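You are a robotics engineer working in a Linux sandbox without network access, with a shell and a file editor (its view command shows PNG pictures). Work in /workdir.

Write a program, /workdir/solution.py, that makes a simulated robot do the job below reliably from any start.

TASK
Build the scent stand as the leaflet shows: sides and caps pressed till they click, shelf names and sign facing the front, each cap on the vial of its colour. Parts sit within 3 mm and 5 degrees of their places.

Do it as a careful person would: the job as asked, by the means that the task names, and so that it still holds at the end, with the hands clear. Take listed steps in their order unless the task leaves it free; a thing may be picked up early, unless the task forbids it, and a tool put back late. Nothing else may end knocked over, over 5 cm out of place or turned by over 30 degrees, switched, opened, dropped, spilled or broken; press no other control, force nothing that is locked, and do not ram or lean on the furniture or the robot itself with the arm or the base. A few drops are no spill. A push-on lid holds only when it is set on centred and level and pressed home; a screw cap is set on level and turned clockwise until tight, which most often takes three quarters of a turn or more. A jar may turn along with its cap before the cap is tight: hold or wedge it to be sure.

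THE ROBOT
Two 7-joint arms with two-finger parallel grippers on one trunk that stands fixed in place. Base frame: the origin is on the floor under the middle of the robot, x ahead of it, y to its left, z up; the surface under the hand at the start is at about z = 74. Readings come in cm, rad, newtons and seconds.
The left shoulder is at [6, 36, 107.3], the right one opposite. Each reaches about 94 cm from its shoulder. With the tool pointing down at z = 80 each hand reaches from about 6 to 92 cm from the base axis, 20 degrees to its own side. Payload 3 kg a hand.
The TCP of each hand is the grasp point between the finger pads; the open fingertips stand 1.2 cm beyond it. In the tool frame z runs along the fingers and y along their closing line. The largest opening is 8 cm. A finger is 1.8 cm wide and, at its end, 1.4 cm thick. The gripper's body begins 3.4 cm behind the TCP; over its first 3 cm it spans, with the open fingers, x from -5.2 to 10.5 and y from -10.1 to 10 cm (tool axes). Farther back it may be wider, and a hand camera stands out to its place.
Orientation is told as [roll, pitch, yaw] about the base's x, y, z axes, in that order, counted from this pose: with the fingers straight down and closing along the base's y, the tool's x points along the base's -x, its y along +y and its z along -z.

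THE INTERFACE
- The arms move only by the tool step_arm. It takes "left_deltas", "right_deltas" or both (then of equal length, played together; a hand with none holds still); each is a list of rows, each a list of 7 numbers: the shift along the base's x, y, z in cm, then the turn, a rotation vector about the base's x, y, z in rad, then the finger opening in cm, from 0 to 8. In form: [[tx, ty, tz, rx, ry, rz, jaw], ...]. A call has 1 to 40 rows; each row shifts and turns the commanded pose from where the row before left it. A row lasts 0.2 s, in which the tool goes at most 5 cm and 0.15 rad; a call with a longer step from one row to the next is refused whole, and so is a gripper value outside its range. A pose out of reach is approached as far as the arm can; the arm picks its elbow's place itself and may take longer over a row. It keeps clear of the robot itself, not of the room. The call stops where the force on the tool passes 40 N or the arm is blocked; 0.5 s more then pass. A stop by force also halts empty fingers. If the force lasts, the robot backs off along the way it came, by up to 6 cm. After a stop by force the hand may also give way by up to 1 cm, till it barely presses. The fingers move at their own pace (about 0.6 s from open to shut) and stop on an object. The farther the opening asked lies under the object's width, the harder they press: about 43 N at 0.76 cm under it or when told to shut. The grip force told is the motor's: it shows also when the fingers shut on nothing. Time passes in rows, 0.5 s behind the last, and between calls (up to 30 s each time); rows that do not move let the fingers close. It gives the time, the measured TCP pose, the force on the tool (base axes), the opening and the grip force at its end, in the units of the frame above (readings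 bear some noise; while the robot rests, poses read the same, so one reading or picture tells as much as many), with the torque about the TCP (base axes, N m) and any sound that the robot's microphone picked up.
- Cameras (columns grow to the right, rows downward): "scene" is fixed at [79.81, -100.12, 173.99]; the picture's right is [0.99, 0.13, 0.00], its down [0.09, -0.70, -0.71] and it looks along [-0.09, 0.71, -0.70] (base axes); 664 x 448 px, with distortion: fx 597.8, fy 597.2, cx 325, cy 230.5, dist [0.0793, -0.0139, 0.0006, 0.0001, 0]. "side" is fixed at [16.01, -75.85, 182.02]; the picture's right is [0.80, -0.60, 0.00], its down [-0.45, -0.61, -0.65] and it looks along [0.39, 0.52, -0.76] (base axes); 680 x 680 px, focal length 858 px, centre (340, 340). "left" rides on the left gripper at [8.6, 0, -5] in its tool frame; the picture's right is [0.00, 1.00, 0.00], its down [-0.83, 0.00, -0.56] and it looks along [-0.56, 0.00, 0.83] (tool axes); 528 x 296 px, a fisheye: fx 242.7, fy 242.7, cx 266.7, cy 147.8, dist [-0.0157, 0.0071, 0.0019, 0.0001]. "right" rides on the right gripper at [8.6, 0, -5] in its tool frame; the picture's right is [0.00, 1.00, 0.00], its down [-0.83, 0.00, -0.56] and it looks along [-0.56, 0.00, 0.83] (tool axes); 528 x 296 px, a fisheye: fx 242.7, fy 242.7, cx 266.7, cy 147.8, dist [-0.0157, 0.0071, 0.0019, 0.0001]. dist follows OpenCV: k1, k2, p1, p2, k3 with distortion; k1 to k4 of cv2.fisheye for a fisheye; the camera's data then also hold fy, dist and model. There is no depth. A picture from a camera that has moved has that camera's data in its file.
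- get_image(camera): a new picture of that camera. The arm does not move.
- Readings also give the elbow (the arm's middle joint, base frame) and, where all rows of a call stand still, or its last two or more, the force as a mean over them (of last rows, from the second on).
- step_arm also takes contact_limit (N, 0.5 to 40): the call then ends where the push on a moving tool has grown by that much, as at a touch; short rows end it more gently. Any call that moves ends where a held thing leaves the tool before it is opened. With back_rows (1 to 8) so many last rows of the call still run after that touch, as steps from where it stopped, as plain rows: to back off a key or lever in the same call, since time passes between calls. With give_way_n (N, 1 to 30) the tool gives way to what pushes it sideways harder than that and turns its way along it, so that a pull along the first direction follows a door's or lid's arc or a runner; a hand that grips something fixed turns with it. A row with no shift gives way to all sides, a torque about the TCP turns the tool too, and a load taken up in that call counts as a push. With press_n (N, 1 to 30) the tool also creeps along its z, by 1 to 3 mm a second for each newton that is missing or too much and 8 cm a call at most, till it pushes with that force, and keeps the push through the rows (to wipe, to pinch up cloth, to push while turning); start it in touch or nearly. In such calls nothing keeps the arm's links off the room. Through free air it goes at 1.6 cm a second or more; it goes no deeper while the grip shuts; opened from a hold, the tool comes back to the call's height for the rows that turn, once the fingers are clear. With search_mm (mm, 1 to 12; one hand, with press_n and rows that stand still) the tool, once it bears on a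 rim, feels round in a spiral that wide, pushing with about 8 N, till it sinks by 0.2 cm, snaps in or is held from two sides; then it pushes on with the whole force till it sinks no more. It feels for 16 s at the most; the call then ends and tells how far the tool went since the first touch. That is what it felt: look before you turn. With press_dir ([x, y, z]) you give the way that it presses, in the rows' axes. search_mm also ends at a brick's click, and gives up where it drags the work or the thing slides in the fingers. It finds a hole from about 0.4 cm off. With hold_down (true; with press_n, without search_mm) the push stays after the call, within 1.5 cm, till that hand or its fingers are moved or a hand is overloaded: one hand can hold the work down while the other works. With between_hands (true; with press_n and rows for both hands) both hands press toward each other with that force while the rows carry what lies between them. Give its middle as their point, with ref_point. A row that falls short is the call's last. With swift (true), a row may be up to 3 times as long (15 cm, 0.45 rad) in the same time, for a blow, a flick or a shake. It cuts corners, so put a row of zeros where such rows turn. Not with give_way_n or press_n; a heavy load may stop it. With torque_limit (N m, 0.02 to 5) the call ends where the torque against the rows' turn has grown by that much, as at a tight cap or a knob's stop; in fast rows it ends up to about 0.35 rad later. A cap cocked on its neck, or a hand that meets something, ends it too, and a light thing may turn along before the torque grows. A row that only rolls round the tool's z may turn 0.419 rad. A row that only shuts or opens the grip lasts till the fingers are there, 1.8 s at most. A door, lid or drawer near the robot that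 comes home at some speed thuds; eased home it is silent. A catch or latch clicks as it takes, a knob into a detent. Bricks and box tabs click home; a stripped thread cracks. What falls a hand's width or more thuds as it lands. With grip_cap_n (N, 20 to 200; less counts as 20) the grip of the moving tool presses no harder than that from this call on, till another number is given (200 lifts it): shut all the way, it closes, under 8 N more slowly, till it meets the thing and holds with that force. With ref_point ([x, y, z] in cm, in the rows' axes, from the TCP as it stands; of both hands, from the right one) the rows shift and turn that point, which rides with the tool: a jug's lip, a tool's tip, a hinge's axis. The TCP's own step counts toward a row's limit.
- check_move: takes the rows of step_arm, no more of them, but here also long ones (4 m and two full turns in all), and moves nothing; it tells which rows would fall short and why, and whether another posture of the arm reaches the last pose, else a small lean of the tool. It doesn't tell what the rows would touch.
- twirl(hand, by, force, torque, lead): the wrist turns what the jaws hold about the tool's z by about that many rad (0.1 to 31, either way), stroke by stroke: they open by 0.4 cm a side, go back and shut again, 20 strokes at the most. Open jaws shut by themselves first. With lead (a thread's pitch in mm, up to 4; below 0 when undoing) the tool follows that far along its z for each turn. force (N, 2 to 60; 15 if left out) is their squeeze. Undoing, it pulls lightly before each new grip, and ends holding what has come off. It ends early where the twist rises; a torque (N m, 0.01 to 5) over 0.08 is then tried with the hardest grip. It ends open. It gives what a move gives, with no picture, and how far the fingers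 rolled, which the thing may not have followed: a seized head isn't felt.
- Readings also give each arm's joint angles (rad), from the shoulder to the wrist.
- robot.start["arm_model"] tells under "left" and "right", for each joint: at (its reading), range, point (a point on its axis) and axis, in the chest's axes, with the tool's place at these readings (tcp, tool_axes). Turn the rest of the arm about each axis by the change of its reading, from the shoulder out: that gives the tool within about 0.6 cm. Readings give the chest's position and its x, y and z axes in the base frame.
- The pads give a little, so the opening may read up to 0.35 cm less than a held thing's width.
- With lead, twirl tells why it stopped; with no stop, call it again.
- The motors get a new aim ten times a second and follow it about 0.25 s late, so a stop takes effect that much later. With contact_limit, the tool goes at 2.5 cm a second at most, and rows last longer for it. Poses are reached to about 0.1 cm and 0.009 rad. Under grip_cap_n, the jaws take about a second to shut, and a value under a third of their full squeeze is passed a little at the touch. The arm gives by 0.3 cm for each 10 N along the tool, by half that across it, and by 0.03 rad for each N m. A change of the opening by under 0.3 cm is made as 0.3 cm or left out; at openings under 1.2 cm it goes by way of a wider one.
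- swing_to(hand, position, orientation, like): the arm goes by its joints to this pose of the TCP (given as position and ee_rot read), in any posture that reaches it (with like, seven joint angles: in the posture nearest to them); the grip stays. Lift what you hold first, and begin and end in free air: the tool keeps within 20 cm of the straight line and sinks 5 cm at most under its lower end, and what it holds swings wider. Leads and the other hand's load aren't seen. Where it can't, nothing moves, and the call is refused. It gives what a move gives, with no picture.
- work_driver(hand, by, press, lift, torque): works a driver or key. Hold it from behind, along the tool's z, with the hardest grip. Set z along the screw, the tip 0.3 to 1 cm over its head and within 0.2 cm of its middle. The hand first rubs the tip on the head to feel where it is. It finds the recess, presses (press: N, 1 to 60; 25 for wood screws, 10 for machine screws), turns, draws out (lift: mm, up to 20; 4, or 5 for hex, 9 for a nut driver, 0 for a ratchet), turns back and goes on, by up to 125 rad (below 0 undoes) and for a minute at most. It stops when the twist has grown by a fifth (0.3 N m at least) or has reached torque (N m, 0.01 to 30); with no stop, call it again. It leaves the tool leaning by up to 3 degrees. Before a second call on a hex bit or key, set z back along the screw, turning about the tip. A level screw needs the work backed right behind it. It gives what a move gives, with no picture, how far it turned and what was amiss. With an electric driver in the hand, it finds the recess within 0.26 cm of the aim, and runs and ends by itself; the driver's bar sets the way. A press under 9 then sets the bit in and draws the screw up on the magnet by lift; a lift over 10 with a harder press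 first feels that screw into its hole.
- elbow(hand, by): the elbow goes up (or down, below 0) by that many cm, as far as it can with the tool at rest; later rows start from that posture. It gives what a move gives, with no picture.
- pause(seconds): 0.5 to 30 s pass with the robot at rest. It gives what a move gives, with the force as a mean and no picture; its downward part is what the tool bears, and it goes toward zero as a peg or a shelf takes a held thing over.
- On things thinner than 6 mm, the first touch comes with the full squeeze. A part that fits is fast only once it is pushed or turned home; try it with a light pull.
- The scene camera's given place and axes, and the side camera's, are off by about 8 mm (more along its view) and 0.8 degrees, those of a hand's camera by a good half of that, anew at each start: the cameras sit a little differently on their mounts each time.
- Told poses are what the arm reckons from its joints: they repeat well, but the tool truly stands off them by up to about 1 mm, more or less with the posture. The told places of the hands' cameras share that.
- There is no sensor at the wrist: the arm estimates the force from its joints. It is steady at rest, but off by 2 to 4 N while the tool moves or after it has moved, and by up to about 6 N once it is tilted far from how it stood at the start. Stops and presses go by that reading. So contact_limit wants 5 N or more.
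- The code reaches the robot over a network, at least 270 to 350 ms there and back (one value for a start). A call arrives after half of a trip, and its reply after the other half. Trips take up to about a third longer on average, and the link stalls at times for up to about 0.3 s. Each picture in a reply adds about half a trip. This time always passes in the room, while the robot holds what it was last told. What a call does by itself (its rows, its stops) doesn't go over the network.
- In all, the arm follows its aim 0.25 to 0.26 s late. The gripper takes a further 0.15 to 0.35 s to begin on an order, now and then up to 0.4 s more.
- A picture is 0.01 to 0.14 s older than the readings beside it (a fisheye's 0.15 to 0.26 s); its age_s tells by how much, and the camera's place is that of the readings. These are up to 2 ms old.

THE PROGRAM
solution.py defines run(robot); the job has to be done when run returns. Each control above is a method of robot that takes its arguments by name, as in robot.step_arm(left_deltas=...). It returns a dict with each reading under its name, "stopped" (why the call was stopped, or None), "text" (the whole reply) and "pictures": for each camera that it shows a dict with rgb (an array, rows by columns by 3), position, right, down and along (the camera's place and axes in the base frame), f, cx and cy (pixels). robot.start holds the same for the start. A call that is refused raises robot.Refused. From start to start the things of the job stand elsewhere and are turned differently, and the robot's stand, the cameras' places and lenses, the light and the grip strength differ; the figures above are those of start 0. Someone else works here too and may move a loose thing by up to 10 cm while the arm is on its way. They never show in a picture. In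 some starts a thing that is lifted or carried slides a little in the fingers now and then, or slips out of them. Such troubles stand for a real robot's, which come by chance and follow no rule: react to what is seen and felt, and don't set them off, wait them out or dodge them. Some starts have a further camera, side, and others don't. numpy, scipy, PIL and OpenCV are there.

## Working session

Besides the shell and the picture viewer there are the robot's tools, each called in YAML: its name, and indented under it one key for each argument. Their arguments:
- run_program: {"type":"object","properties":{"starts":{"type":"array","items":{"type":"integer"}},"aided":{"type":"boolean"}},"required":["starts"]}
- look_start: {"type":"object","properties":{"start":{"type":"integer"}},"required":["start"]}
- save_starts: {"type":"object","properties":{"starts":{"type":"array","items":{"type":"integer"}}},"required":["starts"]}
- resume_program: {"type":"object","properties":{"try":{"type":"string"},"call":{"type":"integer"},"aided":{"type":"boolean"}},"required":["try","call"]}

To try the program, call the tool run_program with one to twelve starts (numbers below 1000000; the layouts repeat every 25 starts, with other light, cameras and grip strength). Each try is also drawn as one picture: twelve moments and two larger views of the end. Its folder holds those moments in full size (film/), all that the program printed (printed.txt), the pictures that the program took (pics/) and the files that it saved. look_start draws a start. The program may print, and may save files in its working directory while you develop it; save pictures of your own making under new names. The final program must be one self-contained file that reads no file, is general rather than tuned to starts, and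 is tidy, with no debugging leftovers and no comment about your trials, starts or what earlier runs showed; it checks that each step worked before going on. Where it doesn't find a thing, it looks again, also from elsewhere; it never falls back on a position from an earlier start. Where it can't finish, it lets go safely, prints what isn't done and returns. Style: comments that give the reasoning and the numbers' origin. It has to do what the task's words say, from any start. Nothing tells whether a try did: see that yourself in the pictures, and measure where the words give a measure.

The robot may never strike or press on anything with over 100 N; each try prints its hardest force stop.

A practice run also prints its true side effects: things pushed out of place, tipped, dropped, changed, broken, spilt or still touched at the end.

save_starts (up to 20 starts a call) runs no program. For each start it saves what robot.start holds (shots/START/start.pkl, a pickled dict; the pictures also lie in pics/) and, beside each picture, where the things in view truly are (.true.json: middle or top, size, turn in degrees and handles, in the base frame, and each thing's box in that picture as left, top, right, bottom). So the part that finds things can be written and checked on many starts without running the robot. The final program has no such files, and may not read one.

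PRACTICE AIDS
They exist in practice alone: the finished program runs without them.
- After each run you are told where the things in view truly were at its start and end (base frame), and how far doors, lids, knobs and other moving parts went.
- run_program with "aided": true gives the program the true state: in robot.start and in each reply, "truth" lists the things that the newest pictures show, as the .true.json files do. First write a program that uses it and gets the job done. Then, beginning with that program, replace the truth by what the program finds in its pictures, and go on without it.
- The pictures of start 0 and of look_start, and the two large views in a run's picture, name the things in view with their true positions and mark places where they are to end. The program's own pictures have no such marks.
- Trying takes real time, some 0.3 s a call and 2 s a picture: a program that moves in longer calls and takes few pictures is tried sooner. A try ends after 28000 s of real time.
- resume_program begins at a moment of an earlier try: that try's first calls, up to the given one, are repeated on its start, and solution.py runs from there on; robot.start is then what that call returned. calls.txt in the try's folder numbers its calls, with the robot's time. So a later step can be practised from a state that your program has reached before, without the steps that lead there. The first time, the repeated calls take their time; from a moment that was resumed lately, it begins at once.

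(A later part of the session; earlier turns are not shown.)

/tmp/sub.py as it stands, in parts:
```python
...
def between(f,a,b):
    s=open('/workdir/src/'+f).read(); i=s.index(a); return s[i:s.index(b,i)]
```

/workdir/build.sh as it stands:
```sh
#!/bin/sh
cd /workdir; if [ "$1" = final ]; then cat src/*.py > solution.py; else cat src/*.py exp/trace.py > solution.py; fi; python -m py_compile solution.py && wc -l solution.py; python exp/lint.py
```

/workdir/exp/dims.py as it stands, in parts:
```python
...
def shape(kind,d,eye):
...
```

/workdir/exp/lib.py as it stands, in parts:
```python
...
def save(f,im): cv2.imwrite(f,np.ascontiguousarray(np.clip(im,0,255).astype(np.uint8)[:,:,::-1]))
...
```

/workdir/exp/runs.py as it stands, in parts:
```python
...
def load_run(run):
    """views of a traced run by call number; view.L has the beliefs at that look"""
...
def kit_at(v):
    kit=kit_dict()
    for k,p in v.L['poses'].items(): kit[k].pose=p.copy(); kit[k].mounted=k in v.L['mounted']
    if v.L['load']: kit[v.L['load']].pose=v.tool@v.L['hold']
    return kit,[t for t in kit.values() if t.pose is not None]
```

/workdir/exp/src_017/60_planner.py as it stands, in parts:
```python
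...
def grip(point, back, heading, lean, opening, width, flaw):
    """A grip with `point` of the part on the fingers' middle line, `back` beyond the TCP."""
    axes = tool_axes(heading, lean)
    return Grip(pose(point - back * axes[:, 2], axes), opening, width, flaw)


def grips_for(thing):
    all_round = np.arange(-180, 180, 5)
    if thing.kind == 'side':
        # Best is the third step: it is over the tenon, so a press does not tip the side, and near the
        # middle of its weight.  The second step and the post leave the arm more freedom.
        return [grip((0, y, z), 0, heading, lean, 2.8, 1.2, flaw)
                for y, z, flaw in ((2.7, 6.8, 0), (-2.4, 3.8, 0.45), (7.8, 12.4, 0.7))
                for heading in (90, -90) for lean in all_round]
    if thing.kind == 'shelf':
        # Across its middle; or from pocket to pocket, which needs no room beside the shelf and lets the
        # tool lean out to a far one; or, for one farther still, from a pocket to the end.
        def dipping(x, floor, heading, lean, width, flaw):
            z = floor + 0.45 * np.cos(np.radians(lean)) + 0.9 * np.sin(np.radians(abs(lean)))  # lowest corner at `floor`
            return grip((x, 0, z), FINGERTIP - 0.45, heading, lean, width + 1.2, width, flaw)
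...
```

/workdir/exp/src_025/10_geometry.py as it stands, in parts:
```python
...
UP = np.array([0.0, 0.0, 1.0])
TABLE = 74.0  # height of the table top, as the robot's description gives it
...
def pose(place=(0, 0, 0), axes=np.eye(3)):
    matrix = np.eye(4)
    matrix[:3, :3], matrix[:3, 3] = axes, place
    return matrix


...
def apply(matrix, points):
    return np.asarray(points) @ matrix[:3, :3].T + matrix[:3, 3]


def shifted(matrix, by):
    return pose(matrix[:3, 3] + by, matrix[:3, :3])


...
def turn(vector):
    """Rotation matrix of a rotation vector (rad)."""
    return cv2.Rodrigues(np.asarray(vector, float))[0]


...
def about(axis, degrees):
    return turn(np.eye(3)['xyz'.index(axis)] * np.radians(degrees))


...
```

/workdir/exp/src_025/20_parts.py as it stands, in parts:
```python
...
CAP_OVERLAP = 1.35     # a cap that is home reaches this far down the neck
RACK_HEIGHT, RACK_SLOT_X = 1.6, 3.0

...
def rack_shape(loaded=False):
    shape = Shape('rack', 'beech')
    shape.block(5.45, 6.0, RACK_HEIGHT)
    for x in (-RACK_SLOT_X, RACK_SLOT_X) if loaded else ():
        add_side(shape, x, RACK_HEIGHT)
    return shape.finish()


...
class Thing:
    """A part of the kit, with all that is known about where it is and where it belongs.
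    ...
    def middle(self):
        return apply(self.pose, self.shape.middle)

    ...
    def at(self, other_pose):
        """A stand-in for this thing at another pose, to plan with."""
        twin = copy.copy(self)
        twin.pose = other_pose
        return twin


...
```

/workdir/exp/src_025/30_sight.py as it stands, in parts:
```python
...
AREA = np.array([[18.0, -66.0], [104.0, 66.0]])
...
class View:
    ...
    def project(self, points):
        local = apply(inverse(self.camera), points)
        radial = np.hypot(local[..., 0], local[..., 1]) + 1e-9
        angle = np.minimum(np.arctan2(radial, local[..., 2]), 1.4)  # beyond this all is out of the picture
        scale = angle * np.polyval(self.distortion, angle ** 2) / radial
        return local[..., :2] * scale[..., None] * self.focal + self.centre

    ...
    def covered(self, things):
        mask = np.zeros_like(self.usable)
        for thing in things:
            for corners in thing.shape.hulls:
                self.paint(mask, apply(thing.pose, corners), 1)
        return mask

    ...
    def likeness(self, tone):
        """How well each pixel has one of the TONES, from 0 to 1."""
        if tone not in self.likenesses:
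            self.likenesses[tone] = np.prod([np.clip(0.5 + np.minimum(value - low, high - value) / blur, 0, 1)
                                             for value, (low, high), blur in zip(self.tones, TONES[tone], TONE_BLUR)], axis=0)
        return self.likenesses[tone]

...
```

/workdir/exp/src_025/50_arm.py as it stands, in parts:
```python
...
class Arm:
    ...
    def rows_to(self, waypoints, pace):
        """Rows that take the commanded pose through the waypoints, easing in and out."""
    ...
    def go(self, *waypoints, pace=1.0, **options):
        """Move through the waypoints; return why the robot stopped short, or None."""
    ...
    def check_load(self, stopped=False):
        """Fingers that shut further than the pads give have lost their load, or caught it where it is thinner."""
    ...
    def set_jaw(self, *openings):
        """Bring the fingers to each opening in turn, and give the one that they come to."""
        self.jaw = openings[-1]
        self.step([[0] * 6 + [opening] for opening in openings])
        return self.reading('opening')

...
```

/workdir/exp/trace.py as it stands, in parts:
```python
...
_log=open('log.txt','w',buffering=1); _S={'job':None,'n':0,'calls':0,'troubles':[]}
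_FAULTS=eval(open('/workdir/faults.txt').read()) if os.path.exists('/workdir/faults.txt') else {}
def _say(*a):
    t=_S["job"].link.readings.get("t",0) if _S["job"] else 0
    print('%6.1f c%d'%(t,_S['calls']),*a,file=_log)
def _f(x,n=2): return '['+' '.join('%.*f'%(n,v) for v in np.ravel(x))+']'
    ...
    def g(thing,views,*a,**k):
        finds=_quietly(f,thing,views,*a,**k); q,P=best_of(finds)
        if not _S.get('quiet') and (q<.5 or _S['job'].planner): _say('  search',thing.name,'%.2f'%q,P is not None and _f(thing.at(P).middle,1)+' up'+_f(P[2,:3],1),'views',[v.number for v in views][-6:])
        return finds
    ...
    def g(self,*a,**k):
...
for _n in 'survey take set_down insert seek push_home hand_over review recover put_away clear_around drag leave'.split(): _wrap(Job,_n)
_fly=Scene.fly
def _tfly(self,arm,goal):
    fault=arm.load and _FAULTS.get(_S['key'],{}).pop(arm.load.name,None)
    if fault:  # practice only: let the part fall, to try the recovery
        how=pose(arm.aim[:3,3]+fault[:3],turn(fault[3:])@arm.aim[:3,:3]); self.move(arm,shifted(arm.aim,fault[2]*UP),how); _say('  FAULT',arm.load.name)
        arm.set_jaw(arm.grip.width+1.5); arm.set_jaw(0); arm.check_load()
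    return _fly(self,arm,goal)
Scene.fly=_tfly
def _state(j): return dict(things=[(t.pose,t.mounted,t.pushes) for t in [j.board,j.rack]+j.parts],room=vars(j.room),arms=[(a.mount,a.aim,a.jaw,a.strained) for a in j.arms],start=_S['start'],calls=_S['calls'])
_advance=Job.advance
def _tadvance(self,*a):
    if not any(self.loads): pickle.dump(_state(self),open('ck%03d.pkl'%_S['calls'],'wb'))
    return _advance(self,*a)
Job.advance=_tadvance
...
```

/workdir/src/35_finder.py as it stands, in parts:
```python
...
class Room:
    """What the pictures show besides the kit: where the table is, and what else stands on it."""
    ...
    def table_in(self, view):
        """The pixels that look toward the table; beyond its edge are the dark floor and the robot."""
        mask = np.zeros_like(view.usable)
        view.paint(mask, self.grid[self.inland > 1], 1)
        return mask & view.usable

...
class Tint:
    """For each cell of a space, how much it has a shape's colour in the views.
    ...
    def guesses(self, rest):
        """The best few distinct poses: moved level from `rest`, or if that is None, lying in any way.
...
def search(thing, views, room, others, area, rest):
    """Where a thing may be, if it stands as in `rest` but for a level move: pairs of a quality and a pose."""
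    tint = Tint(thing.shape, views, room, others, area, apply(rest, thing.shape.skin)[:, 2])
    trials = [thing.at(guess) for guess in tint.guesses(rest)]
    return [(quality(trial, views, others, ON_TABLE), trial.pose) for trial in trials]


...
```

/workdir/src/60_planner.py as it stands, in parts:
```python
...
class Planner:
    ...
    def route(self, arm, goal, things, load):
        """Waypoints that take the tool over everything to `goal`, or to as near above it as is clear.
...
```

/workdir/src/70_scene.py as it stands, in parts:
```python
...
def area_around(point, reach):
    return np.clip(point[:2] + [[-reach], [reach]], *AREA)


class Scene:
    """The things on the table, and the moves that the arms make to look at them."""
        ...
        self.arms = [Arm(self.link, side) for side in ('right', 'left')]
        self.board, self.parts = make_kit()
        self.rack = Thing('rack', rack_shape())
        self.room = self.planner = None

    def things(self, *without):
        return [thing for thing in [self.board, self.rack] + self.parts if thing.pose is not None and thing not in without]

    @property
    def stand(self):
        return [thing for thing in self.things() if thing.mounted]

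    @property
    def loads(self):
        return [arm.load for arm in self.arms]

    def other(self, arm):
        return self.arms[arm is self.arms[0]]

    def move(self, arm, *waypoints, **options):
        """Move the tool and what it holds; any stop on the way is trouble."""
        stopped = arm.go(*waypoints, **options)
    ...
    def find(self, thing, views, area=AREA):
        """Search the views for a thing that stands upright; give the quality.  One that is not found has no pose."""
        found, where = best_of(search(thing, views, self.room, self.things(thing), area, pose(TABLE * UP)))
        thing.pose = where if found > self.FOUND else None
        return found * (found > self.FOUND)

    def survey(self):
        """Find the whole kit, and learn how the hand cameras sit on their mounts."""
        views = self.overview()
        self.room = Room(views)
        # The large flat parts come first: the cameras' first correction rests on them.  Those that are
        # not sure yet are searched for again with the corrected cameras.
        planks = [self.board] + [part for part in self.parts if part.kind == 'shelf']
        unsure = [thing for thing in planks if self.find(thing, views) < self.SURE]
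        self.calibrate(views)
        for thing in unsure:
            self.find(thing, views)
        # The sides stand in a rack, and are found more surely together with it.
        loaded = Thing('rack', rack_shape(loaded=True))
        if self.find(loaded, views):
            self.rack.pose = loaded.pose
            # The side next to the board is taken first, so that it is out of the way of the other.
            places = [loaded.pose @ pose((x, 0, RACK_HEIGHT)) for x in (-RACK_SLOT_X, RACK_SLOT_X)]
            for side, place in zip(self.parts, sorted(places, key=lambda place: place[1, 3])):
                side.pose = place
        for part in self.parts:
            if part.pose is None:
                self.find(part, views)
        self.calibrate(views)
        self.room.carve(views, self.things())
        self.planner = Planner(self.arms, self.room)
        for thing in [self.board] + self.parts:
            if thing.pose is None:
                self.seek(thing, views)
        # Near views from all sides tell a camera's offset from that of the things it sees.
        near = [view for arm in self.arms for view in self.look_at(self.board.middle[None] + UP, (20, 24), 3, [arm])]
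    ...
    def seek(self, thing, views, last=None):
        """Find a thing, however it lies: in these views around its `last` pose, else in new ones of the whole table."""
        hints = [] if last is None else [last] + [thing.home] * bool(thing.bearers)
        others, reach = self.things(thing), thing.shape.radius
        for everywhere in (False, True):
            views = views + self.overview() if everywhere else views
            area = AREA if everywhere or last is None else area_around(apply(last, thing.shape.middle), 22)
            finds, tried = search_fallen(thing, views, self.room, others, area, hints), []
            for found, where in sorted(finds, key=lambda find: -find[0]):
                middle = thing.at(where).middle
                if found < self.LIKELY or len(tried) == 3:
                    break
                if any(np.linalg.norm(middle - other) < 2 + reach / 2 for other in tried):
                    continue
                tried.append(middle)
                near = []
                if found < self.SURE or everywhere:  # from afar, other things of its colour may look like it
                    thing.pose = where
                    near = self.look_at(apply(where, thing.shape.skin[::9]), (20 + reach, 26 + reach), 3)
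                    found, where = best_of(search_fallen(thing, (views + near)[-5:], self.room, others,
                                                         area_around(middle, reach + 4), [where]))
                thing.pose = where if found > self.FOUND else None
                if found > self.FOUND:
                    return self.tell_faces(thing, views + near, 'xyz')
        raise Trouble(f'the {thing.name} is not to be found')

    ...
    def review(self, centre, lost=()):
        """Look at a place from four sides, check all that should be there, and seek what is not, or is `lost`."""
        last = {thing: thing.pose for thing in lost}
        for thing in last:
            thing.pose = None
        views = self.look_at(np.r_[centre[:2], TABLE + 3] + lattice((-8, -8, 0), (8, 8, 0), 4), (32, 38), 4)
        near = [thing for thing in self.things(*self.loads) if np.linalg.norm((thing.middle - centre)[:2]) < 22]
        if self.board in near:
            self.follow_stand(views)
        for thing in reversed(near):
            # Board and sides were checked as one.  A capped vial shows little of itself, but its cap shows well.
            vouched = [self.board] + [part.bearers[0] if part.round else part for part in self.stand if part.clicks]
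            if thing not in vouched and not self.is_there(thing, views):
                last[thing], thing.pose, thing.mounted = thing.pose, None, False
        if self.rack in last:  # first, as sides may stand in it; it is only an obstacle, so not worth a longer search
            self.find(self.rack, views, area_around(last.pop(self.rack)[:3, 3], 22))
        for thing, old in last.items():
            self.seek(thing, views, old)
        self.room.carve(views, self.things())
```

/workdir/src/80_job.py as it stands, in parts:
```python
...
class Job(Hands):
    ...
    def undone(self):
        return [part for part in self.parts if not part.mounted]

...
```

View /workdir/v/a.png

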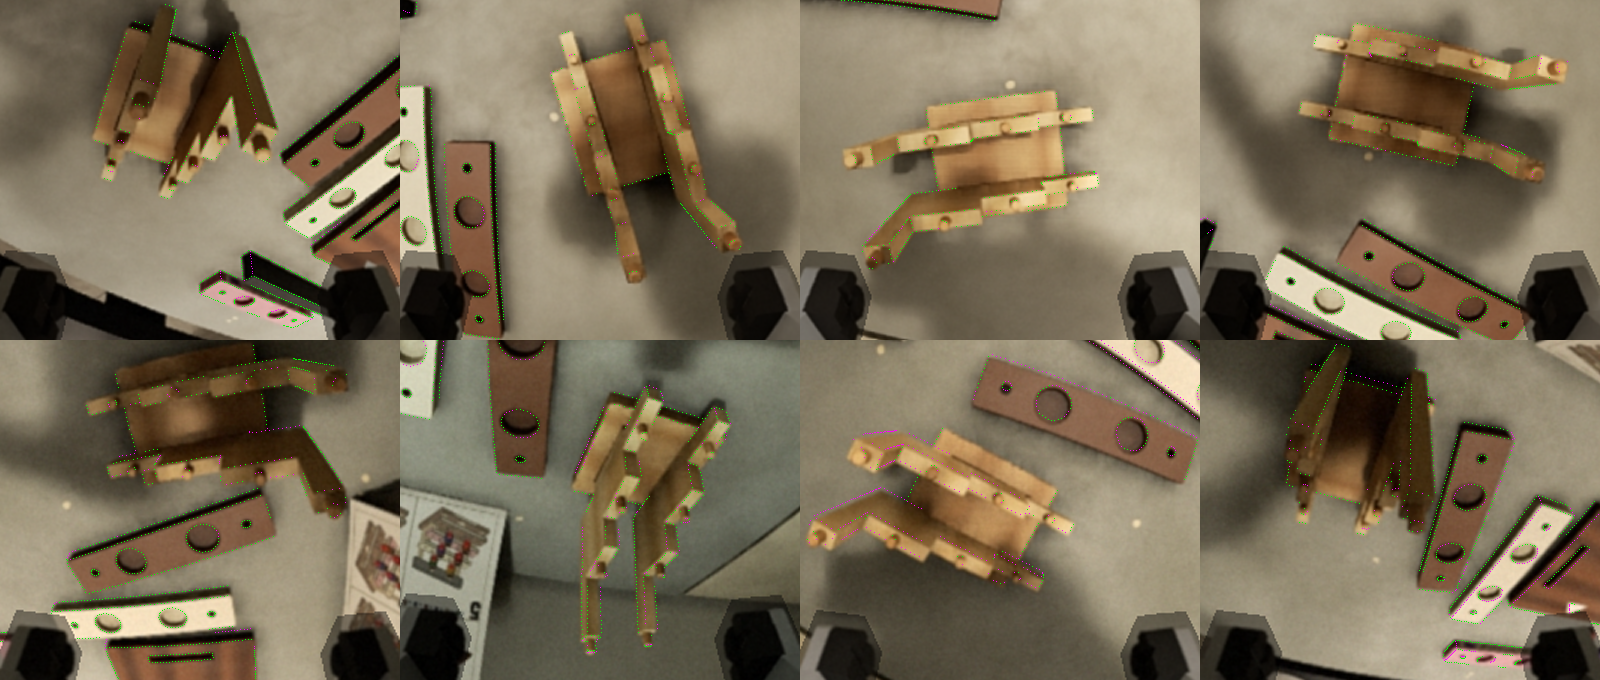

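```bash
cd /workdir && cat > exp/t_rack3.py <<'E'
from exp.runs import *
ims=[]
for run,ns,before in (('025_start58',[83,85,87,89],75),('025_start59',[68,71,74,76],60)):
    arms,V,D=load_run(run); room=Room([v for n,v in V.items() if n<23]); views=[V[n] for n in ns]
    kit,things=kit_at(views[0]); t=kit['left side']; rack=kit['rack']
    alike=[o for o in things if o.shape.tone=='beech']
    tint=Tint(t.shape,views,room,things,area_around(rack.middle,22),(TABLE,TABLE+20)); g=tint.guesses(None); print([ (t.at(p).middle.round().tolist(),p[2,:3].round(1).tolist()) for p in g[:6]])
    row=[]
    for v in views:
        im=v.rgb*.5; us=room.table_in(v)>v.covered(alike); im[...,1]+=v.likeness('beech')*120; im[...,2]+=(~us)*80
        for u in v.project(apply(g[0],t.shape.edge_points)): cv2.circle(im,tuple(int(c) for c in u),1,(255,0,0),-1)
        row.append(cv2.resize(im,None,fx=.75,fy=.75))
    ims.append(np.hstack(row))
save('v/a.png',np.vstack(ims))
E
python -m exp.t_rack3
```

```text
[([69.0, 34.0, 81.0], [-0.0, -0.8, -0.6]), ([69.0, 34.0, 82.0], [-0.0, -0.9, -0.5]), ([78.0, 36.0, 83.0], [-0.0, -1.0, 0.0]), ([77.0, 36.0, 84.0], [0.0, -1.0, -0.0]), ([77.0, 36.0, 83.0], [0.0, 0.5, 0.9]), ([57.0, 29.0, 83.0], [-0.0, 0.8, 0.6])]
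[([80.0, 35.0, 83.0], [0.1, 0.5, 0.8]), ([81.0, 35.0, 82.0], [0.1, 0.4, 0.9]), ([80.0, 34.0, 84.0], [-0.0, -0.9, -0.4]), ([70.0, 30.0, 86.0], [-0.0, 0.5, 0.9]), ([80.0, 34.0, 83.0], [0.0, 0.8, 0.6]), ([65.0, 36.0, 79.0], [-0.7, -0.6, -0.4])]
```

View /workdir/v/a.png

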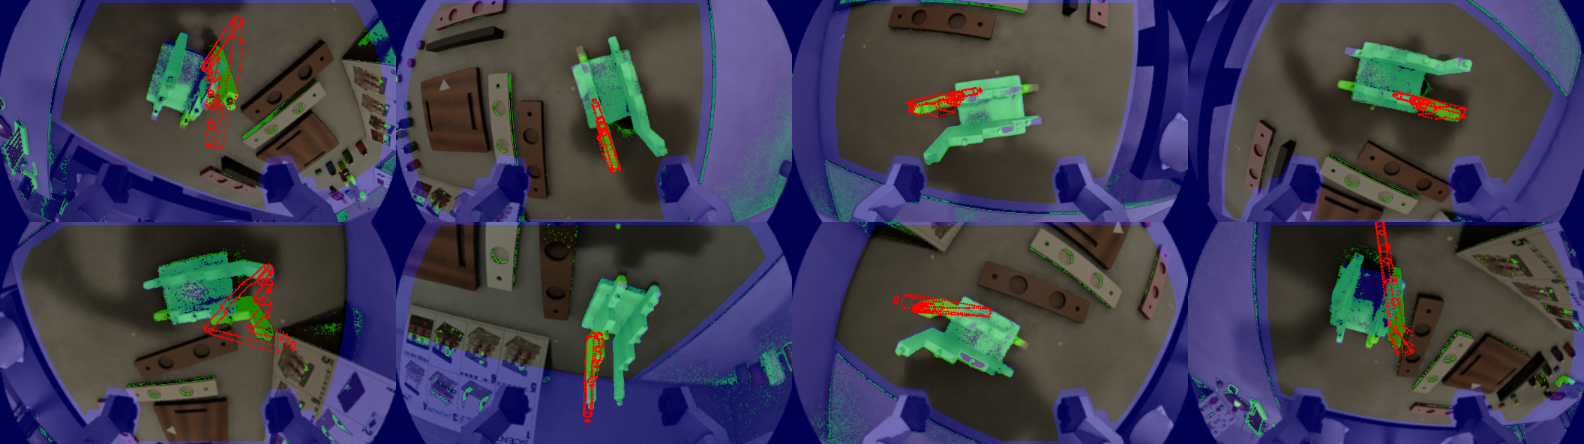

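```bash
cd /workdir && python - <<'E'
import re,glob,numpy as np
for f in sorted(glob.glob('runs/02[245]*_start*/log.txt')+glob.glob('runs/019*_start*/log.txt')):
    L=open(f).read().split('\n'); b=None
    for i,l in enumerate(L):
        m=re.search(r"'board': '\[(.*?)\]",l)
        if m and 'marks' not in l: b=np.array(m[1].split(),float)
        m=re.search(r'c(\d+) !! (\w+) the (.*?) (slipped|has sl|has sh)',l)
        if m and not any('FAULT' in x for x in L[i-6:i]):
            s=next((x for x in L[i:] if 'search '+m[3] in x),''); mm=re.search(r'search .*? ([\d.]+) \[(.*?)\] up\[(.*?)\]',s)
            if mm: p=np.array(mm[2].split(),float); print(f.split('/')[1][:3]+'/'+f.split('start')[1].split('/')[0],m[3],m[4][:7],'q',mm[1],'d%.0f z%.1f'%(np.linalg.norm(p[:2]-b),p[2]),'up',mm[3].split()[2],end=' | ')
E
```

```text
019/1 green vial slipped q 0.00 d42 z91.5 up -0.4 | 019/8 cream shelf slipped q 0.75 d30 z74.9 up 1.0 | 019/9 cream shelf slipped q 0.73 d15 z74.9 up 1.0 | 022/1 cream shelf slipped q 0.78 d18 z74.9 up 1.0 | 022/1 cream shelf slipped q 0.57 d19 z74.9 up 1.0 | 022/12 right side slipped q 0.74 d21 z82.7 up 0.0 | 022/12 pink shelf slipped q 0.91 d24 z74.9 up 1.0 | 022/12 cream shelf slipped q 0.73 d23 z74.9 up 1.0 | 022/12 green cap slipped q 0.71 d26 z74.9 up -1.0 | 022/13 pink shelf slipped q 0.89 d24 z74.9 up 1.0 | 022/13 brown shelf slipped q 0.81 d26 z74.9 up 1.0 | 022/13 brown shelf slipped q 0.75 d25 z74.9 up 1.0 | 022/13 sign slipped q 0.12 d31 z77.1 up 0.9 | 022/15 sign slipped q 0.37 d18 z76.0 up 1.0 | 022/15 right side has sl q 0.17 d38 z81.9 up 1.0 | 022/15 right side has sl q 0.55 d29 z81.9 up 1.0 | 022/15 sign slipped q 0.67 d25 z76.1 up 1.0 | 022/16 sign has sl q 0.77 d17 z76.1 up 1.0 | 022/18 cream shelf slipped q 0.74 d24 z74.9 up 1.0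 | 022/18 orange cap slipped q 0.46 d18 z74.9 up 1.0 | 022/18 red cap slipped q 0.87 d17 z74.9 up 1.0 | 022/4 green cap slipped q 0.90 d29 z74.9 up 1.0 | 022/7 sign slipped q 0.00 d26 z92.1 up 0.6 | 022/7 brown shelf has sl q 0.67 d6 z78.5 up 1.0 | 022/7 cream shelf slipped q 0.73 d16 z74.9 up 1.0 | 024/28 sign has sl q 0.81 d31 z76.1 up 1.0 | 024/28 sign slipped q 0.85 d21 z76.1 up 1.0 | 024/28 purple vial slipped q 0.76 d42 z75.5 up 0.0 | 024/30 cream shelf slipped q 0.80 d21 z74.9 up 1.0 | 024/30 purple cap slipped q 0.52 d16 z75.1 up -0.9 | 024/33 orange vial slipped q 0.77 d35 z75.5 up 0.0 | 024/48 cream shelf slipped q 0.58 d26 z74.9 up 1.0 | 024/48 sign slipped q 0.85 d16 z76.1 up 1.0 | 024/48 red cap slipped q 0.55 d21 z74.9 up 1.0 | 024/49 orange vial slipped q 0.77 d31 z75.5 up 0.0 | 025/52 pink shelf slipped q 0.81 d3 z76.7 up 1.0 | 025/54 left side slipped q 0.19 d10 z82.7 up -0.0 | 025/54 right side slipped q 0.24 d40 z82.7 up 0.0 | 025/58 left side has sl q 0.20 d47 z82.7 up -0.0 | 025/59 left side slipped q 0.25 d43 z82.7 up 0.0 | 025/60 cream shelf slipped q 0.73 d20 z74.9 up 1.0 | 025/63 pink shelf slipped q 0.81 d2 z76.7 up 1.0 | 
```

```bash
cd /workdir && grep -hE "search|!!" runs/025_start54/log.txt runs/022_start15/log.txt runs/022_start13/log.txt runs/022_start7/log.txt| cut -c8-150 | sed 's/views.*//' | head -50; grep -l FAULT runs/*/log.txt | tr '\n' ' '
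```

```text
c46 !! insert the left side slipped out of the fingers
c59   search left side 0.19 [50.4 16.7 82.7] up[-0.0 -1.0 -0.0] 
c67   search left side 0.60 [51.5 9.4 76.5] up[-1.0 0.0 -0.0] 
c102   search left side 0.75 [37.6 19.9 81.9] up[0.0 0.0 1.0] 
c131 !! insert the right side slipped out of the fingers
c142   search right side 0.24 [62.2 46.5 82.7] up[0.0 -1.0 0.0] 
c148   search right side 0.25 [68.9 47.0 82.6] up[-0.1 0.2 1.0] 
c170   search right side 0.30 [69.0 45.7 84.5] up[0.1 -1.0 -0.1] 
c176   search right side 0.46 [68.5 45.8 83.5] up[-0.0 0.1 1.0] 
c434      r {'press_n': 10, 'search_mm': 4} [53.18 3.43 87.85] F [-0.1 0.5 -1.5] open 2.58 stopped in row 6 (right hand): it sank and bears aga
c61 !! set_down the sign slipped out of the fingers
c73   search sign 0.37 [57.7 -17.8 76.0] up[-0.0 -0.1 1.0] 
c81   search sign 0.26 [57.6 -17.6 76.1] up[0.0 -0.0 1.0] 
c102   search sign 0.00 [28.6 -12.0 80.7] up[-0.0 -0.1 1.0] 
c102 !! seek the sign is not to be found
c113   search sign 0.00 [42.0 -23.8 89.0] up[0.5 0.8 0.3] 
c135   search sign 0.00 [27.3 -7.9 78.8] up[-0.0 -0.1 1.0] 
c135 !! seek the sign is not to be found
c146   search sign 0.00 [41.0 -24.6 88.5] up[0.5 -0.8 -0.3] 
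c168   search sign 0.00 [26.8 -11.5 78.7] up[-0.0 -0.2 1.0] 
c168 !! seek the sign is not to be found
c179   search sign 0.37 [26.8 5.1 78.0] up[-0.2 -0.8 0.5] 
c185   search sign 0.08 [28.3 -0.1 85.0] up[1.0 0.0 0.0] 
c207   search sign 0.24 [57.8 -17.1 76.1] up[-0.0 -0.0 1.0] 
c214   search sign 0.32 [57.4 -17.4 76.2] up[0.0 -0.1 1.0] 
c224   search purple cap 0.52 [45.3 -18.3 75.1] up[-0.0 -0.2 -1.0] 
c231   search purple cap 0.85 [45.2 -18.5 74.9] up[-0.0 0.0 1.0] 
c265 !! take the right side has slid in the fingers
c276   search right side 0.17 [68.7 35.3 81.9] up[0.0 0.0 1.0] 
c282   search right side 0.14 [66.3 34.3 82.7] up[0.0 -1.0 0.0] 
c304   search right side 0.25 [57.0 36.7 84.6] up[0.0 -1.0 0.0] 
c312   search right side 0.29 [56.2 36.8 83.2] up[-0.3 0.1 1.0] 
c312 !! seek the right side is not to be found
c325   search right side 0.53 [61.1 48.5 81.9] up[-0.0 0.0 1.0] 
c331   search right side 0.14 [61.7 40.9 82.7] up[0.0 1.0 -0.0] 
c353   search right side 0.36 [55.9 36.1 82.9] up[-0.2 -0.0 1.0] 
c359   search right side 0.38 [55.9 36.7 83.2] up[-0.1 -0.1 1.0] 
c361 !! take the right side is not where it was
c372   search right side 0.23 [53.6 38.4 83.7] up[0.1 -1.0 0.0] 
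c379   search right side 0.34 [56.0 37.0 83.1] up[0.0 0.0 1.0] 
c404 !! take the right side has slid in the fingers
c416   search right side 0.55 [39.5 -5.0 81.9] up[-0.0 -0.0 1.0] 
c424   search right side 0.67 [39.4 -5.2 81.9] up[-0.0 0.0 1.0] 
c424   search sign 0.26 [56.2 -19.3 76.1] up[0.0 0.0 1.0] 
c433   search sign 0.23 [56.1 -19.3 76.1] up[-0.0 -0.0 1.0] 
c455   search sign 0.20 [57.3 -17.6 76.1] up[0.0 0.0 1.0] 
c464   search sign 0.30 [56.5 -18.6 74.9] up[0.0 -1.0 -0.0] 
c578   search sign 0.79 [57.4 20.0 76.1] up[-0.0 -0.0 1.0] 
c591 !! insert the sign slipped out of the fingers
c602   search sign 0.67 [58.1 19.9 76.1] up[0.0 -0.0 1.0] 
runs/020_start3/log.txt 
```

```bash
cd /workdir && python - <<'E'
from exp.sub import *
old=between('70_scene.py','        # The sides stand in a rack, and are found more surely together with it.','        for part in self.parts:\n            if part.pose is None:\n                self.find(part, views)')
sub('70_scene.py',old,'        self.find_rack(views)\n')
sub('70_scene.py','''    def survey(self):''','''    def find_rack(self, views, area=AREA):
        """While both sides stand in the rack, the three are found more surely together."""
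        sides, loaded = self.parts[:2], Thing('rack', rack_shape(loaded=True))
        if all(side.pose is None for side in sides) and self.find(loaded, views, area):
            self.rack.pose = loaded.pose
            # The side next to the board is taken first, so that it is out of the way of the other.
            for side, place in zip(sides, sorted(self.slots, key=lambda place: place[1, 3])):
                side.pose = place
        else:
            self.find(self.rack, views, area)

    def survey(self):''')
sub('70_scene.py','''    def other(self, arm):''','''    @property
    def slots(self):
        """The poses of a side in the rack."""
        return [] if self.rack.pose is None else [self.rack.pose @ pose((x, 0, RACK_HEIGHT)) for x in RACK_SLOTS]

    def other(self, arm):''')
sub('20_parts.py','RACK_HEIGHT, RACK_SLOT_X = 1.6, 3.0','RACK_HEIGHT, RACK_SLOTS = 1.6, (-3.0, 3.0)')
sub('20_parts.py','for x in (-RACK_SLOT_X, RACK_SLOT_X) if loaded else ():','for x in RACK_SLOTS if loaded else ():')
sub('70_scene.py','''        others, reach = self.things(thing), thing.shape.radius
''','''        if thing.kind == 'side':
            hints += [slot @ pose(axes=about('z', yaw)) for slot in self.slots for yaw in (0, 180)]
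        others, reach = self.things(thing), thing.shape.radius
''')
sub('70_scene.py','''            self.find(self.rack, views, area_around(last.pop(self.rack)[:3, 3], 22))
        for thing, old in last.items():
            self.seek(thing, views, old)
''','''            self.find_rack(views, area_around(last.pop(self.rack)[:3, 3], 22))
        for thing, old in last.items():
            if thing.pose is None:
                self.seek(thing, views, old)
''')
s=open('exp/trace.py').read()
i=s.index('_fly=Scene.fly'); j=s.index('def _state(j)')
s=s[:i]+'''_fly=Scene.fly
def _tfly(self,arm,goal):
    drops=_FAULTS.get('drops',{}); near_home=arm.load and np.linalg.norm((goal@arm.hold-arm.load.home)[:2,3])<1.5
    if arm.load and drops.get(arm.load.name) and (near_home or drops[arm.load.name][0][1]<.5):  # practice only: let the part fall, to try the recovery
        rng=np.random.default_rng([int(_S['key']*100),_S['calls']]); f=rng.uniform(*drops[arm.load.name].pop(0))
        load=np.vstack([apply(shifted(arm.hold,sag*UP),arm.load.shape.skin) for sag in (0,1.5)]); way=self.planner.route(arm,goal,self.things(*self.loads),load)
        rows,poses=arm.rows_to(way,.35); k=min(len(poses),1+int(f*len(poses))); T=poses[k-1]
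        self.move(arm,*poses[2:k-1:3],pose(T[:3,3]+rng.normal(size=3)*(.5,.5,0),turn(rng.normal(size=3)*.05)@T[:3,:3]),pace=.7); _say('  FAULT',arm.load.name,'%.2f'%f,_f(arm.load.middle,1))
        arm.set_jaw(min(8,arm.grip.width+1.2)); arm.go(shifted(arm.aim,5*UP),pace=.5); arm.load.pose=arm.load.pose; arm.set_jaw(0); arm.check_load()
    return _fly(self,arm,goal)
Scene.fly=_tfly
'''+s[j:]
s=s.replace("""def _tadvance(self,*a):
""","""def _tadvance(self,*a):
    if self.undone[0].name==_FAULTS.get('stop'): raise SystemError('stop')
""")
open('exp/trace.py','w').write(s)
open('faults.txt','w').write("{'drops':{'left side':[(0,.2)],'right side':[(.05,.3)],'brown shelf':[(.7,1)]},'stop':'pink shelf'}")
E
./build.sh; sed -n '/def survey/,/def calibrate/p' src/70_scene.py
```

```text
2356 solution.py
UNDEFINED {'default_rng', 'uniform', 'gumbel', 'choice'}
long lines [459, 863, 1218, 1432, 1491]
    def survey(self):
        """Find the whole kit, and learn how the hand cameras sit on their mounts."""
        views = self.overview()
        self.room = Room(views)
        # The large flat parts come first: the cameras' first correction rests on them.  Those that are
        # not sure yet are searched for again with the corrected cameras.
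        planks = [self.board] + [part for part in self.parts if part.kind == 'shelf']
        unsure = [thing for thing in planks if self.find(thing, views) < self.SURE]
        self.calibrate(views)
        for thing in unsure:
            self.find(thing, views)
        self.find_rack(views)
        for part in self.parts:
            if part.pose is None:
                self.find(part, views)
        self.calibrate(views)
        self.room.carve(views, self.things())
        self.planner = Planner(self.arms, self.room)
        for thing in [self.board] + self.parts:
            if thing.pose is None:
                self.seek(thing, views)
        # Near views from all sides tell a camera's offset from that of the things it sees.
        near = [view for arm in self.arms for view in self.look_at(self.board.middle[None] + UP, (20, 24), 3, [arm])]
        self.calibrate(views + near)
        for thing in self.things():
            if not thing.round:
                self.tell_faces(thing, views + near, 'z')
        self.calibrate(views + near)
        self.room.carve(near, self.things())

    def calibrate(self, views):
```

```bash
cd /workdir && ls && cat faults.txt && cat build.sh && wc -l src/*.py exp/trace.py solution.py && cat exp/trace.py
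```

```text
__pycache__
build.sh
exp
faults.txt
lg.sh
mont.py
pics
resume.txt
runs
shots
solution.py
src
start0
sumry.sh
truth.py
up.py
v
{'drops':{'left side':[(0,.2)],'right side':[(.05,.3)],'brown shelf':[(.7,1)]},'stop':'pink shelf'}#!/bin/sh
cd /workdir; if [ "$1" = final ]; then cat src/*.py > solution.py; else cat src/*.py exp/trace.py > solution.py; fi; python -m py_compile solution.py && wc -l solution.py; python exp/lint.py
   111 src/10_geometry.py
   292 src/20_parts.py
   109 src/25_gripper.py
   268 src/30_sight.py
   270 src/35_finder.py
   236 src/50_arm.py
   297 src/60_planner.py
   244 src/70_scene.py
   397 src/80_job.py
   132 exp/trace.py
  2356 solution.py
  4712 total


# ======================= development tracing (not part of the final program) =======================
import pickle, time, traceback, re, os
_log=open('log.txt','w',buffering=1); _S={'job':None,'n':0,'calls':0,'troubles':[]}
_FAULTS=eval(open('/workdir/faults.txt').read()) if os.path.exists('/workdir/faults.txt') else {}
def _say(*a):
    t=_S["job"].link.readings.get("t",0) if _S["job"] else 0
    print('%6.1f c%d'%(t,_S['calls']),*a,file=_log)
def _f(x,n=2): return '['+' '.join('%.*f'%(n,v) for v in np.ravel(x))+']'
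def _hl(T): return 'h%.0f l%.0f'%(heading_of(np.cross(T[:3,1],UP)),np.degrees(np.arcsin(np.clip(-T[2,0],-1,1))))
_call=Link.call
def _tcall(self,control,**a):
    _S['calls']+=1; side='left' if 'left_deltas' in a or a.get('hand')=='left' else 'right'
    try: r=_call(self,control,**a)
    except Trouble as e: _say('    REFUSED',control,str(e)[:200]); raise
    opts={k:v for k,v in a.items() if 'deltas' not in k and k not in('press_dir','position','orientation','like')}; heard=re.findall(r'heard:[^\n]*',r['text']); rows=np.array(a.get(side+'_deltas',[[0]*7]))
    q=r[side+'_joint angles']; odd=abs(q[4])>1.9 or q[5]<-0.1 or 'short' in r['text']
    _S.setdefault('joints',[]).append((_S['calls'],side,r[side+'_position'],r[side+'_ee_rot'],q,r[side+'_elbow']))
    if opts or r['stopped'] or heard or odd or not rows[:,:6].any():
        _say('    ',side[0],opts or '',_f(r[side+'_position']),'F',_f(r[side+'_contact_force'],1),'open',r[side+'_opening'],(r['stopped'] or '').replace('the force on the tool','F').split(';')[0][:110],*heard,*re.findall(r'went since[^\n]*',r['text']),*(['Q'+_f(q)]+re.findall(r'[^\n]*short[^\n]*',r['text']))*odd)
    return r
Link.call=_tcall
def _overlay(v,things,scale=2):
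    im=cv2.resize(v.rgb*(0.6+0.4*v.usable[...,None]).astype(np.float32),None,fx=scale,fy=scale,interpolation=cv2.INTER_CUBIC)
    P,N,I=v.edge_samples(things)
    if len(P):
        off,w=v.edge_offsets(P,N,2.5)
        for u,o,ww in zip((v.project(P)+.5)*scale-.5,off,w): cv2.circle(im,(int(round(u[0])),int(round(u[1]))),1,(0,255,0) if abs(o)<1 and ww>.1 else (255,0,255),-1)
    return np.ascontiguousarray(np.clip(im,0,255).astype(np.uint8)[:,:,::-1])
_look=Scene.look
def _tlook(self,arm):
    _S['calls']+=1; robot=self.link.robot
    class Spy:
        def get_image(s,**k): r=robot.get_image(**k); _S['truth']=r.get('truth'); return r
    self.link.robot=Spy()
    try: v=_look(self,arm)
    finally: self.link.robot=robot
    v.number=_S['calls']
    _S.setdefault('looks',{})[v.number]=dict(side=arm.side,tool=v.tool,aim=arm.aim,opening=arm.reading('opening'),mount=arm.told_mount@arm.mount,poses={t.name:t.pose.copy() for t in self.things()},mounted=[t.name for t in self.stand],load=arm.load and arm.load.name,hold=arm.hold,truth=_S['truth'])
    return v
Scene.look=_tlook
_fit=fit
def fit(views,bodies,things,reaches,calibrate=False):
    _fit(views,bodies,things,reaches,calibrate)
    if not calibrate and views and not _S.get('quiet'):
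        v=views[-1]; _say('   fit',v.number,*['%s%s %s %s s%.2f/%.2f n%d'%(b.things[0].name,'+'*(len(b.things)>1),_f(b.moved[:3]),_f(np.degrees(b.moved[3:]),1),b.support,b.weakest,b.samples) for b in bodies])
        cv2.imwrite('fit%03d.jpg'%v.number,_overlay(v,things),[1,88])
def _quietly(f,*a,**k):
    was=_S.get('quiet'); _S['quiet']=True
    try: return f(*a,**k)
    finally: _S['quiet']=was
def _traced_search(f):
    def g(thing,views,*a,**k):
        finds=_quietly(f,thing,views,*a,**k); q,P=best_of(finds)
        if not _S.get('quiet') and (q<.5 or _S['job'].planner): _say('  search',thing.name,'%.2f'%q,P is not None and _f(thing.at(P).middle,1)+' up'+_f(P[2,:3],1),'views',[v.number for v in views][-6:])
        return finds
    return g
search=_traced_search(search); search_fallen=_traced_search(search_fallen)
_quality=quality
def quality(thing,*a):
    P=thing.pose; q=_quietly(_quality,thing,*a)
    if not _S.get('quiet'): _S.setdefault('checks',[]).append('%s %.2f/%.2f'%(thing.name,q,thing.gap_to(P)))
    return q
_hp=held_pose
def held_pose(thing,view,things):
    P0=thing.pose; P,s=_quietly(_hp,thing,view,things)
    M=inverse(view.tool)@P@inverse(P0)@view.tool
    _say('   held',view.number,thing.name,_f(M[:3,3]),_f(np.degrees(turn_between(np.eye(4),M)),1),'s%.2f'%s)
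    cv2.imwrite('held%03d.jpg'%view.number,_overlay(view,[t for t in things if t is not thing]+[thing.at(P)]),[1,88])
    return P,s
_mc=mark_evidence
def mark_evidence(thing,*a):
    r=_mc(thing,*a); _S.setdefault('mc',{}).setdefault(thing.name,[]).append('%.1f'%r); return r
def _wrap(cls,name):
    f=getattr(cls,name)
    def g(self,*a,**k):
        d=[x.name if isinstance(x,Thing) else '%s %.2f %s > %s grip%s%s'%(x.arm.side,x.score,_hl(x.pick),_hl(x.place),_f(x.grip.tool[:3,3],1),_f(x.goal[:3,3],0)) if isinstance(x,Plan) else '' for x in a]
        _say(name,*d); mc=_S['mc']={}
        try: return f(self,*a,**k)
        except Trouble as e:
            if not getattr(e,'said',0): e.said=1; _say('!!',name,e); _S['troubles'].append('c%d %s: %s'%(_S['calls'],name,str(e)[-50:]))
            raise
        finally:
            if _S.get('checks'): _say('  checks',', '.join(_S.pop('checks')))
            if mc and name in('survey','seek'): _say('  marks',mc)
            if name=='survey': _say([_f(as_values(a.mount),3) for a in self.arms]); _say({t.name:_f(t.middle[:2],1)+'%.0f'%heading_of(t.pose[:3,0]) for t in self.things()})
    setattr(cls,name,g)
for _n in 'survey take set_down insert seek push_home hand_over review recover put_away clear_around drag leave'.split(): _wrap(Job,_n)
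_fly=Scene.fly
def _tfly(self,arm,goal):
    drops=_FAULTS.get('drops',{}); near_home=arm.load and np.linalg.norm((goal@arm.hold-arm.load.home)[:2,3])<1.5
    if arm.load and drops.get(arm.load.name) and (near_home or drops[arm.load.name][0][1]<.5):  # practice only: let the part fall, to try the recovery
        rng=np.random.default_rng([int(_S['key']*100),_S['calls']]); f=rng.uniform(*drops[arm.load.name].pop(0))
        load=np.vstack([apply(shifted(arm.hold,sag*UP),arm.load.shape.skin) for sag in (0,1.5)]); way=self.planner.route(arm,goal,self.things(*self.loads),load)
        rows,poses=arm.rows_to(way,.35); k=min(len(poses),1+int(f*len(poses))); T=poses[k-1]
        self.move(arm,*poses[2:k-1:3],pose(T[:3,3]+rng.normal(size=3)*(.5,.5,0),turn(rng.normal(size=3)*.05)@T[:3,:3]),pace=.7); _say('  FAULT',arm.load.name,'%.2f'%f,_f(arm.load.middle,1))
        arm.set_jaw(min(8,arm.grip.width+1.2)); arm.go(shifted(arm.aim,5*UP),pace=.5); arm.load.pose=arm.load.pose; arm.set_jaw(0); arm.check_load()
    return _fly(self,arm,goal)
Scene.fly=_tfly
def _state(j): return dict(things=[(t.pose,t.mounted,t.pushes) for t in [j.board,j.rack]+j.parts],room=vars(j.room),arms=[(a.mount,a.aim,a.jaw,a.strained) for a in j.arms],start=_S['start'],calls=_S['calls'])
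_advance=Job.advance
def _tadvance(self,*a):
    if self.undone[0].name==_FAULTS.get('stop'): raise SystemError('stop')
    if not any(self.loads): pickle.dump(_state(self),open('ck%03d.pkl'%_S['calls'],'wb'))
    return _advance(self,*a)
Job.advance=_tadvance
_init=Job.__init__
class _Proxy:
    def __init__(s,robot,start): s._r=robot; s.start=start
    def __getattr__(s,k): return getattr(s._r,k)
def _tinit(self,robot):
    _S['job']=None; ck=None
    if 'arm_model' not in robot.start or robot.start['t']>0: ck=pickle.load(open(open('/workdir/resume.txt').read().strip(),'rb'))
    _S['start']=ck['start'] if ck else {**robot.start,'pictures':{k:{a:b for a,b in p.items() if a!='rgb'} for k,p in robot.start['pictures'].items()}}
    _S['key']=round(_S['start']['left_position'][0],1); _say('key',_S['key'])
    _init(self,_Proxy(robot,_S['start']) if ck else robot); _S['job']=self
    if ck:
        _S['calls']=ck['calls']; self.room=Room.__new__(Room); vars(self.room).update(ck['room']); self.planner=Planner(self.arms,self.room); self.prepare=lambda:None
        self.link.readings=robot.start if 'left_position' in robot.start else robot.pause(seconds=0.5)
        for t,st in zip([self.board,self.rack]+self.parts,ck['things']): t.pose,t.mounted,t.pushes=st
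        for a,st in zip(self.arms,ck['arms']): a.mount,a.aim,a.jaw,a.strained=st
Job.__init__=_tinit
if os.path.exists('/workdir/script.py'): exec(open('/workdir/script.py').read())
_run=run
def run(robot):
    t0=time.time()
    try: _run(robot)
    except Exception: _say(traceback.format_exc()); print(traceback.format_exc().strip().split('\n')[-1][-80:])
    finally:
        j=_S['job']; pickle.dump(dict(looks=_S.get('looks'),joints=_S.get('joints'),clutter=j.room and j.room.clutter,inland=j.room and j.room.inland),open('looks.pkl','wb'))
        _say('real %.0f s'%(time.time()-t0),'mounted',sum(p.mounted for p in j.parts),_S['troubles'])
```

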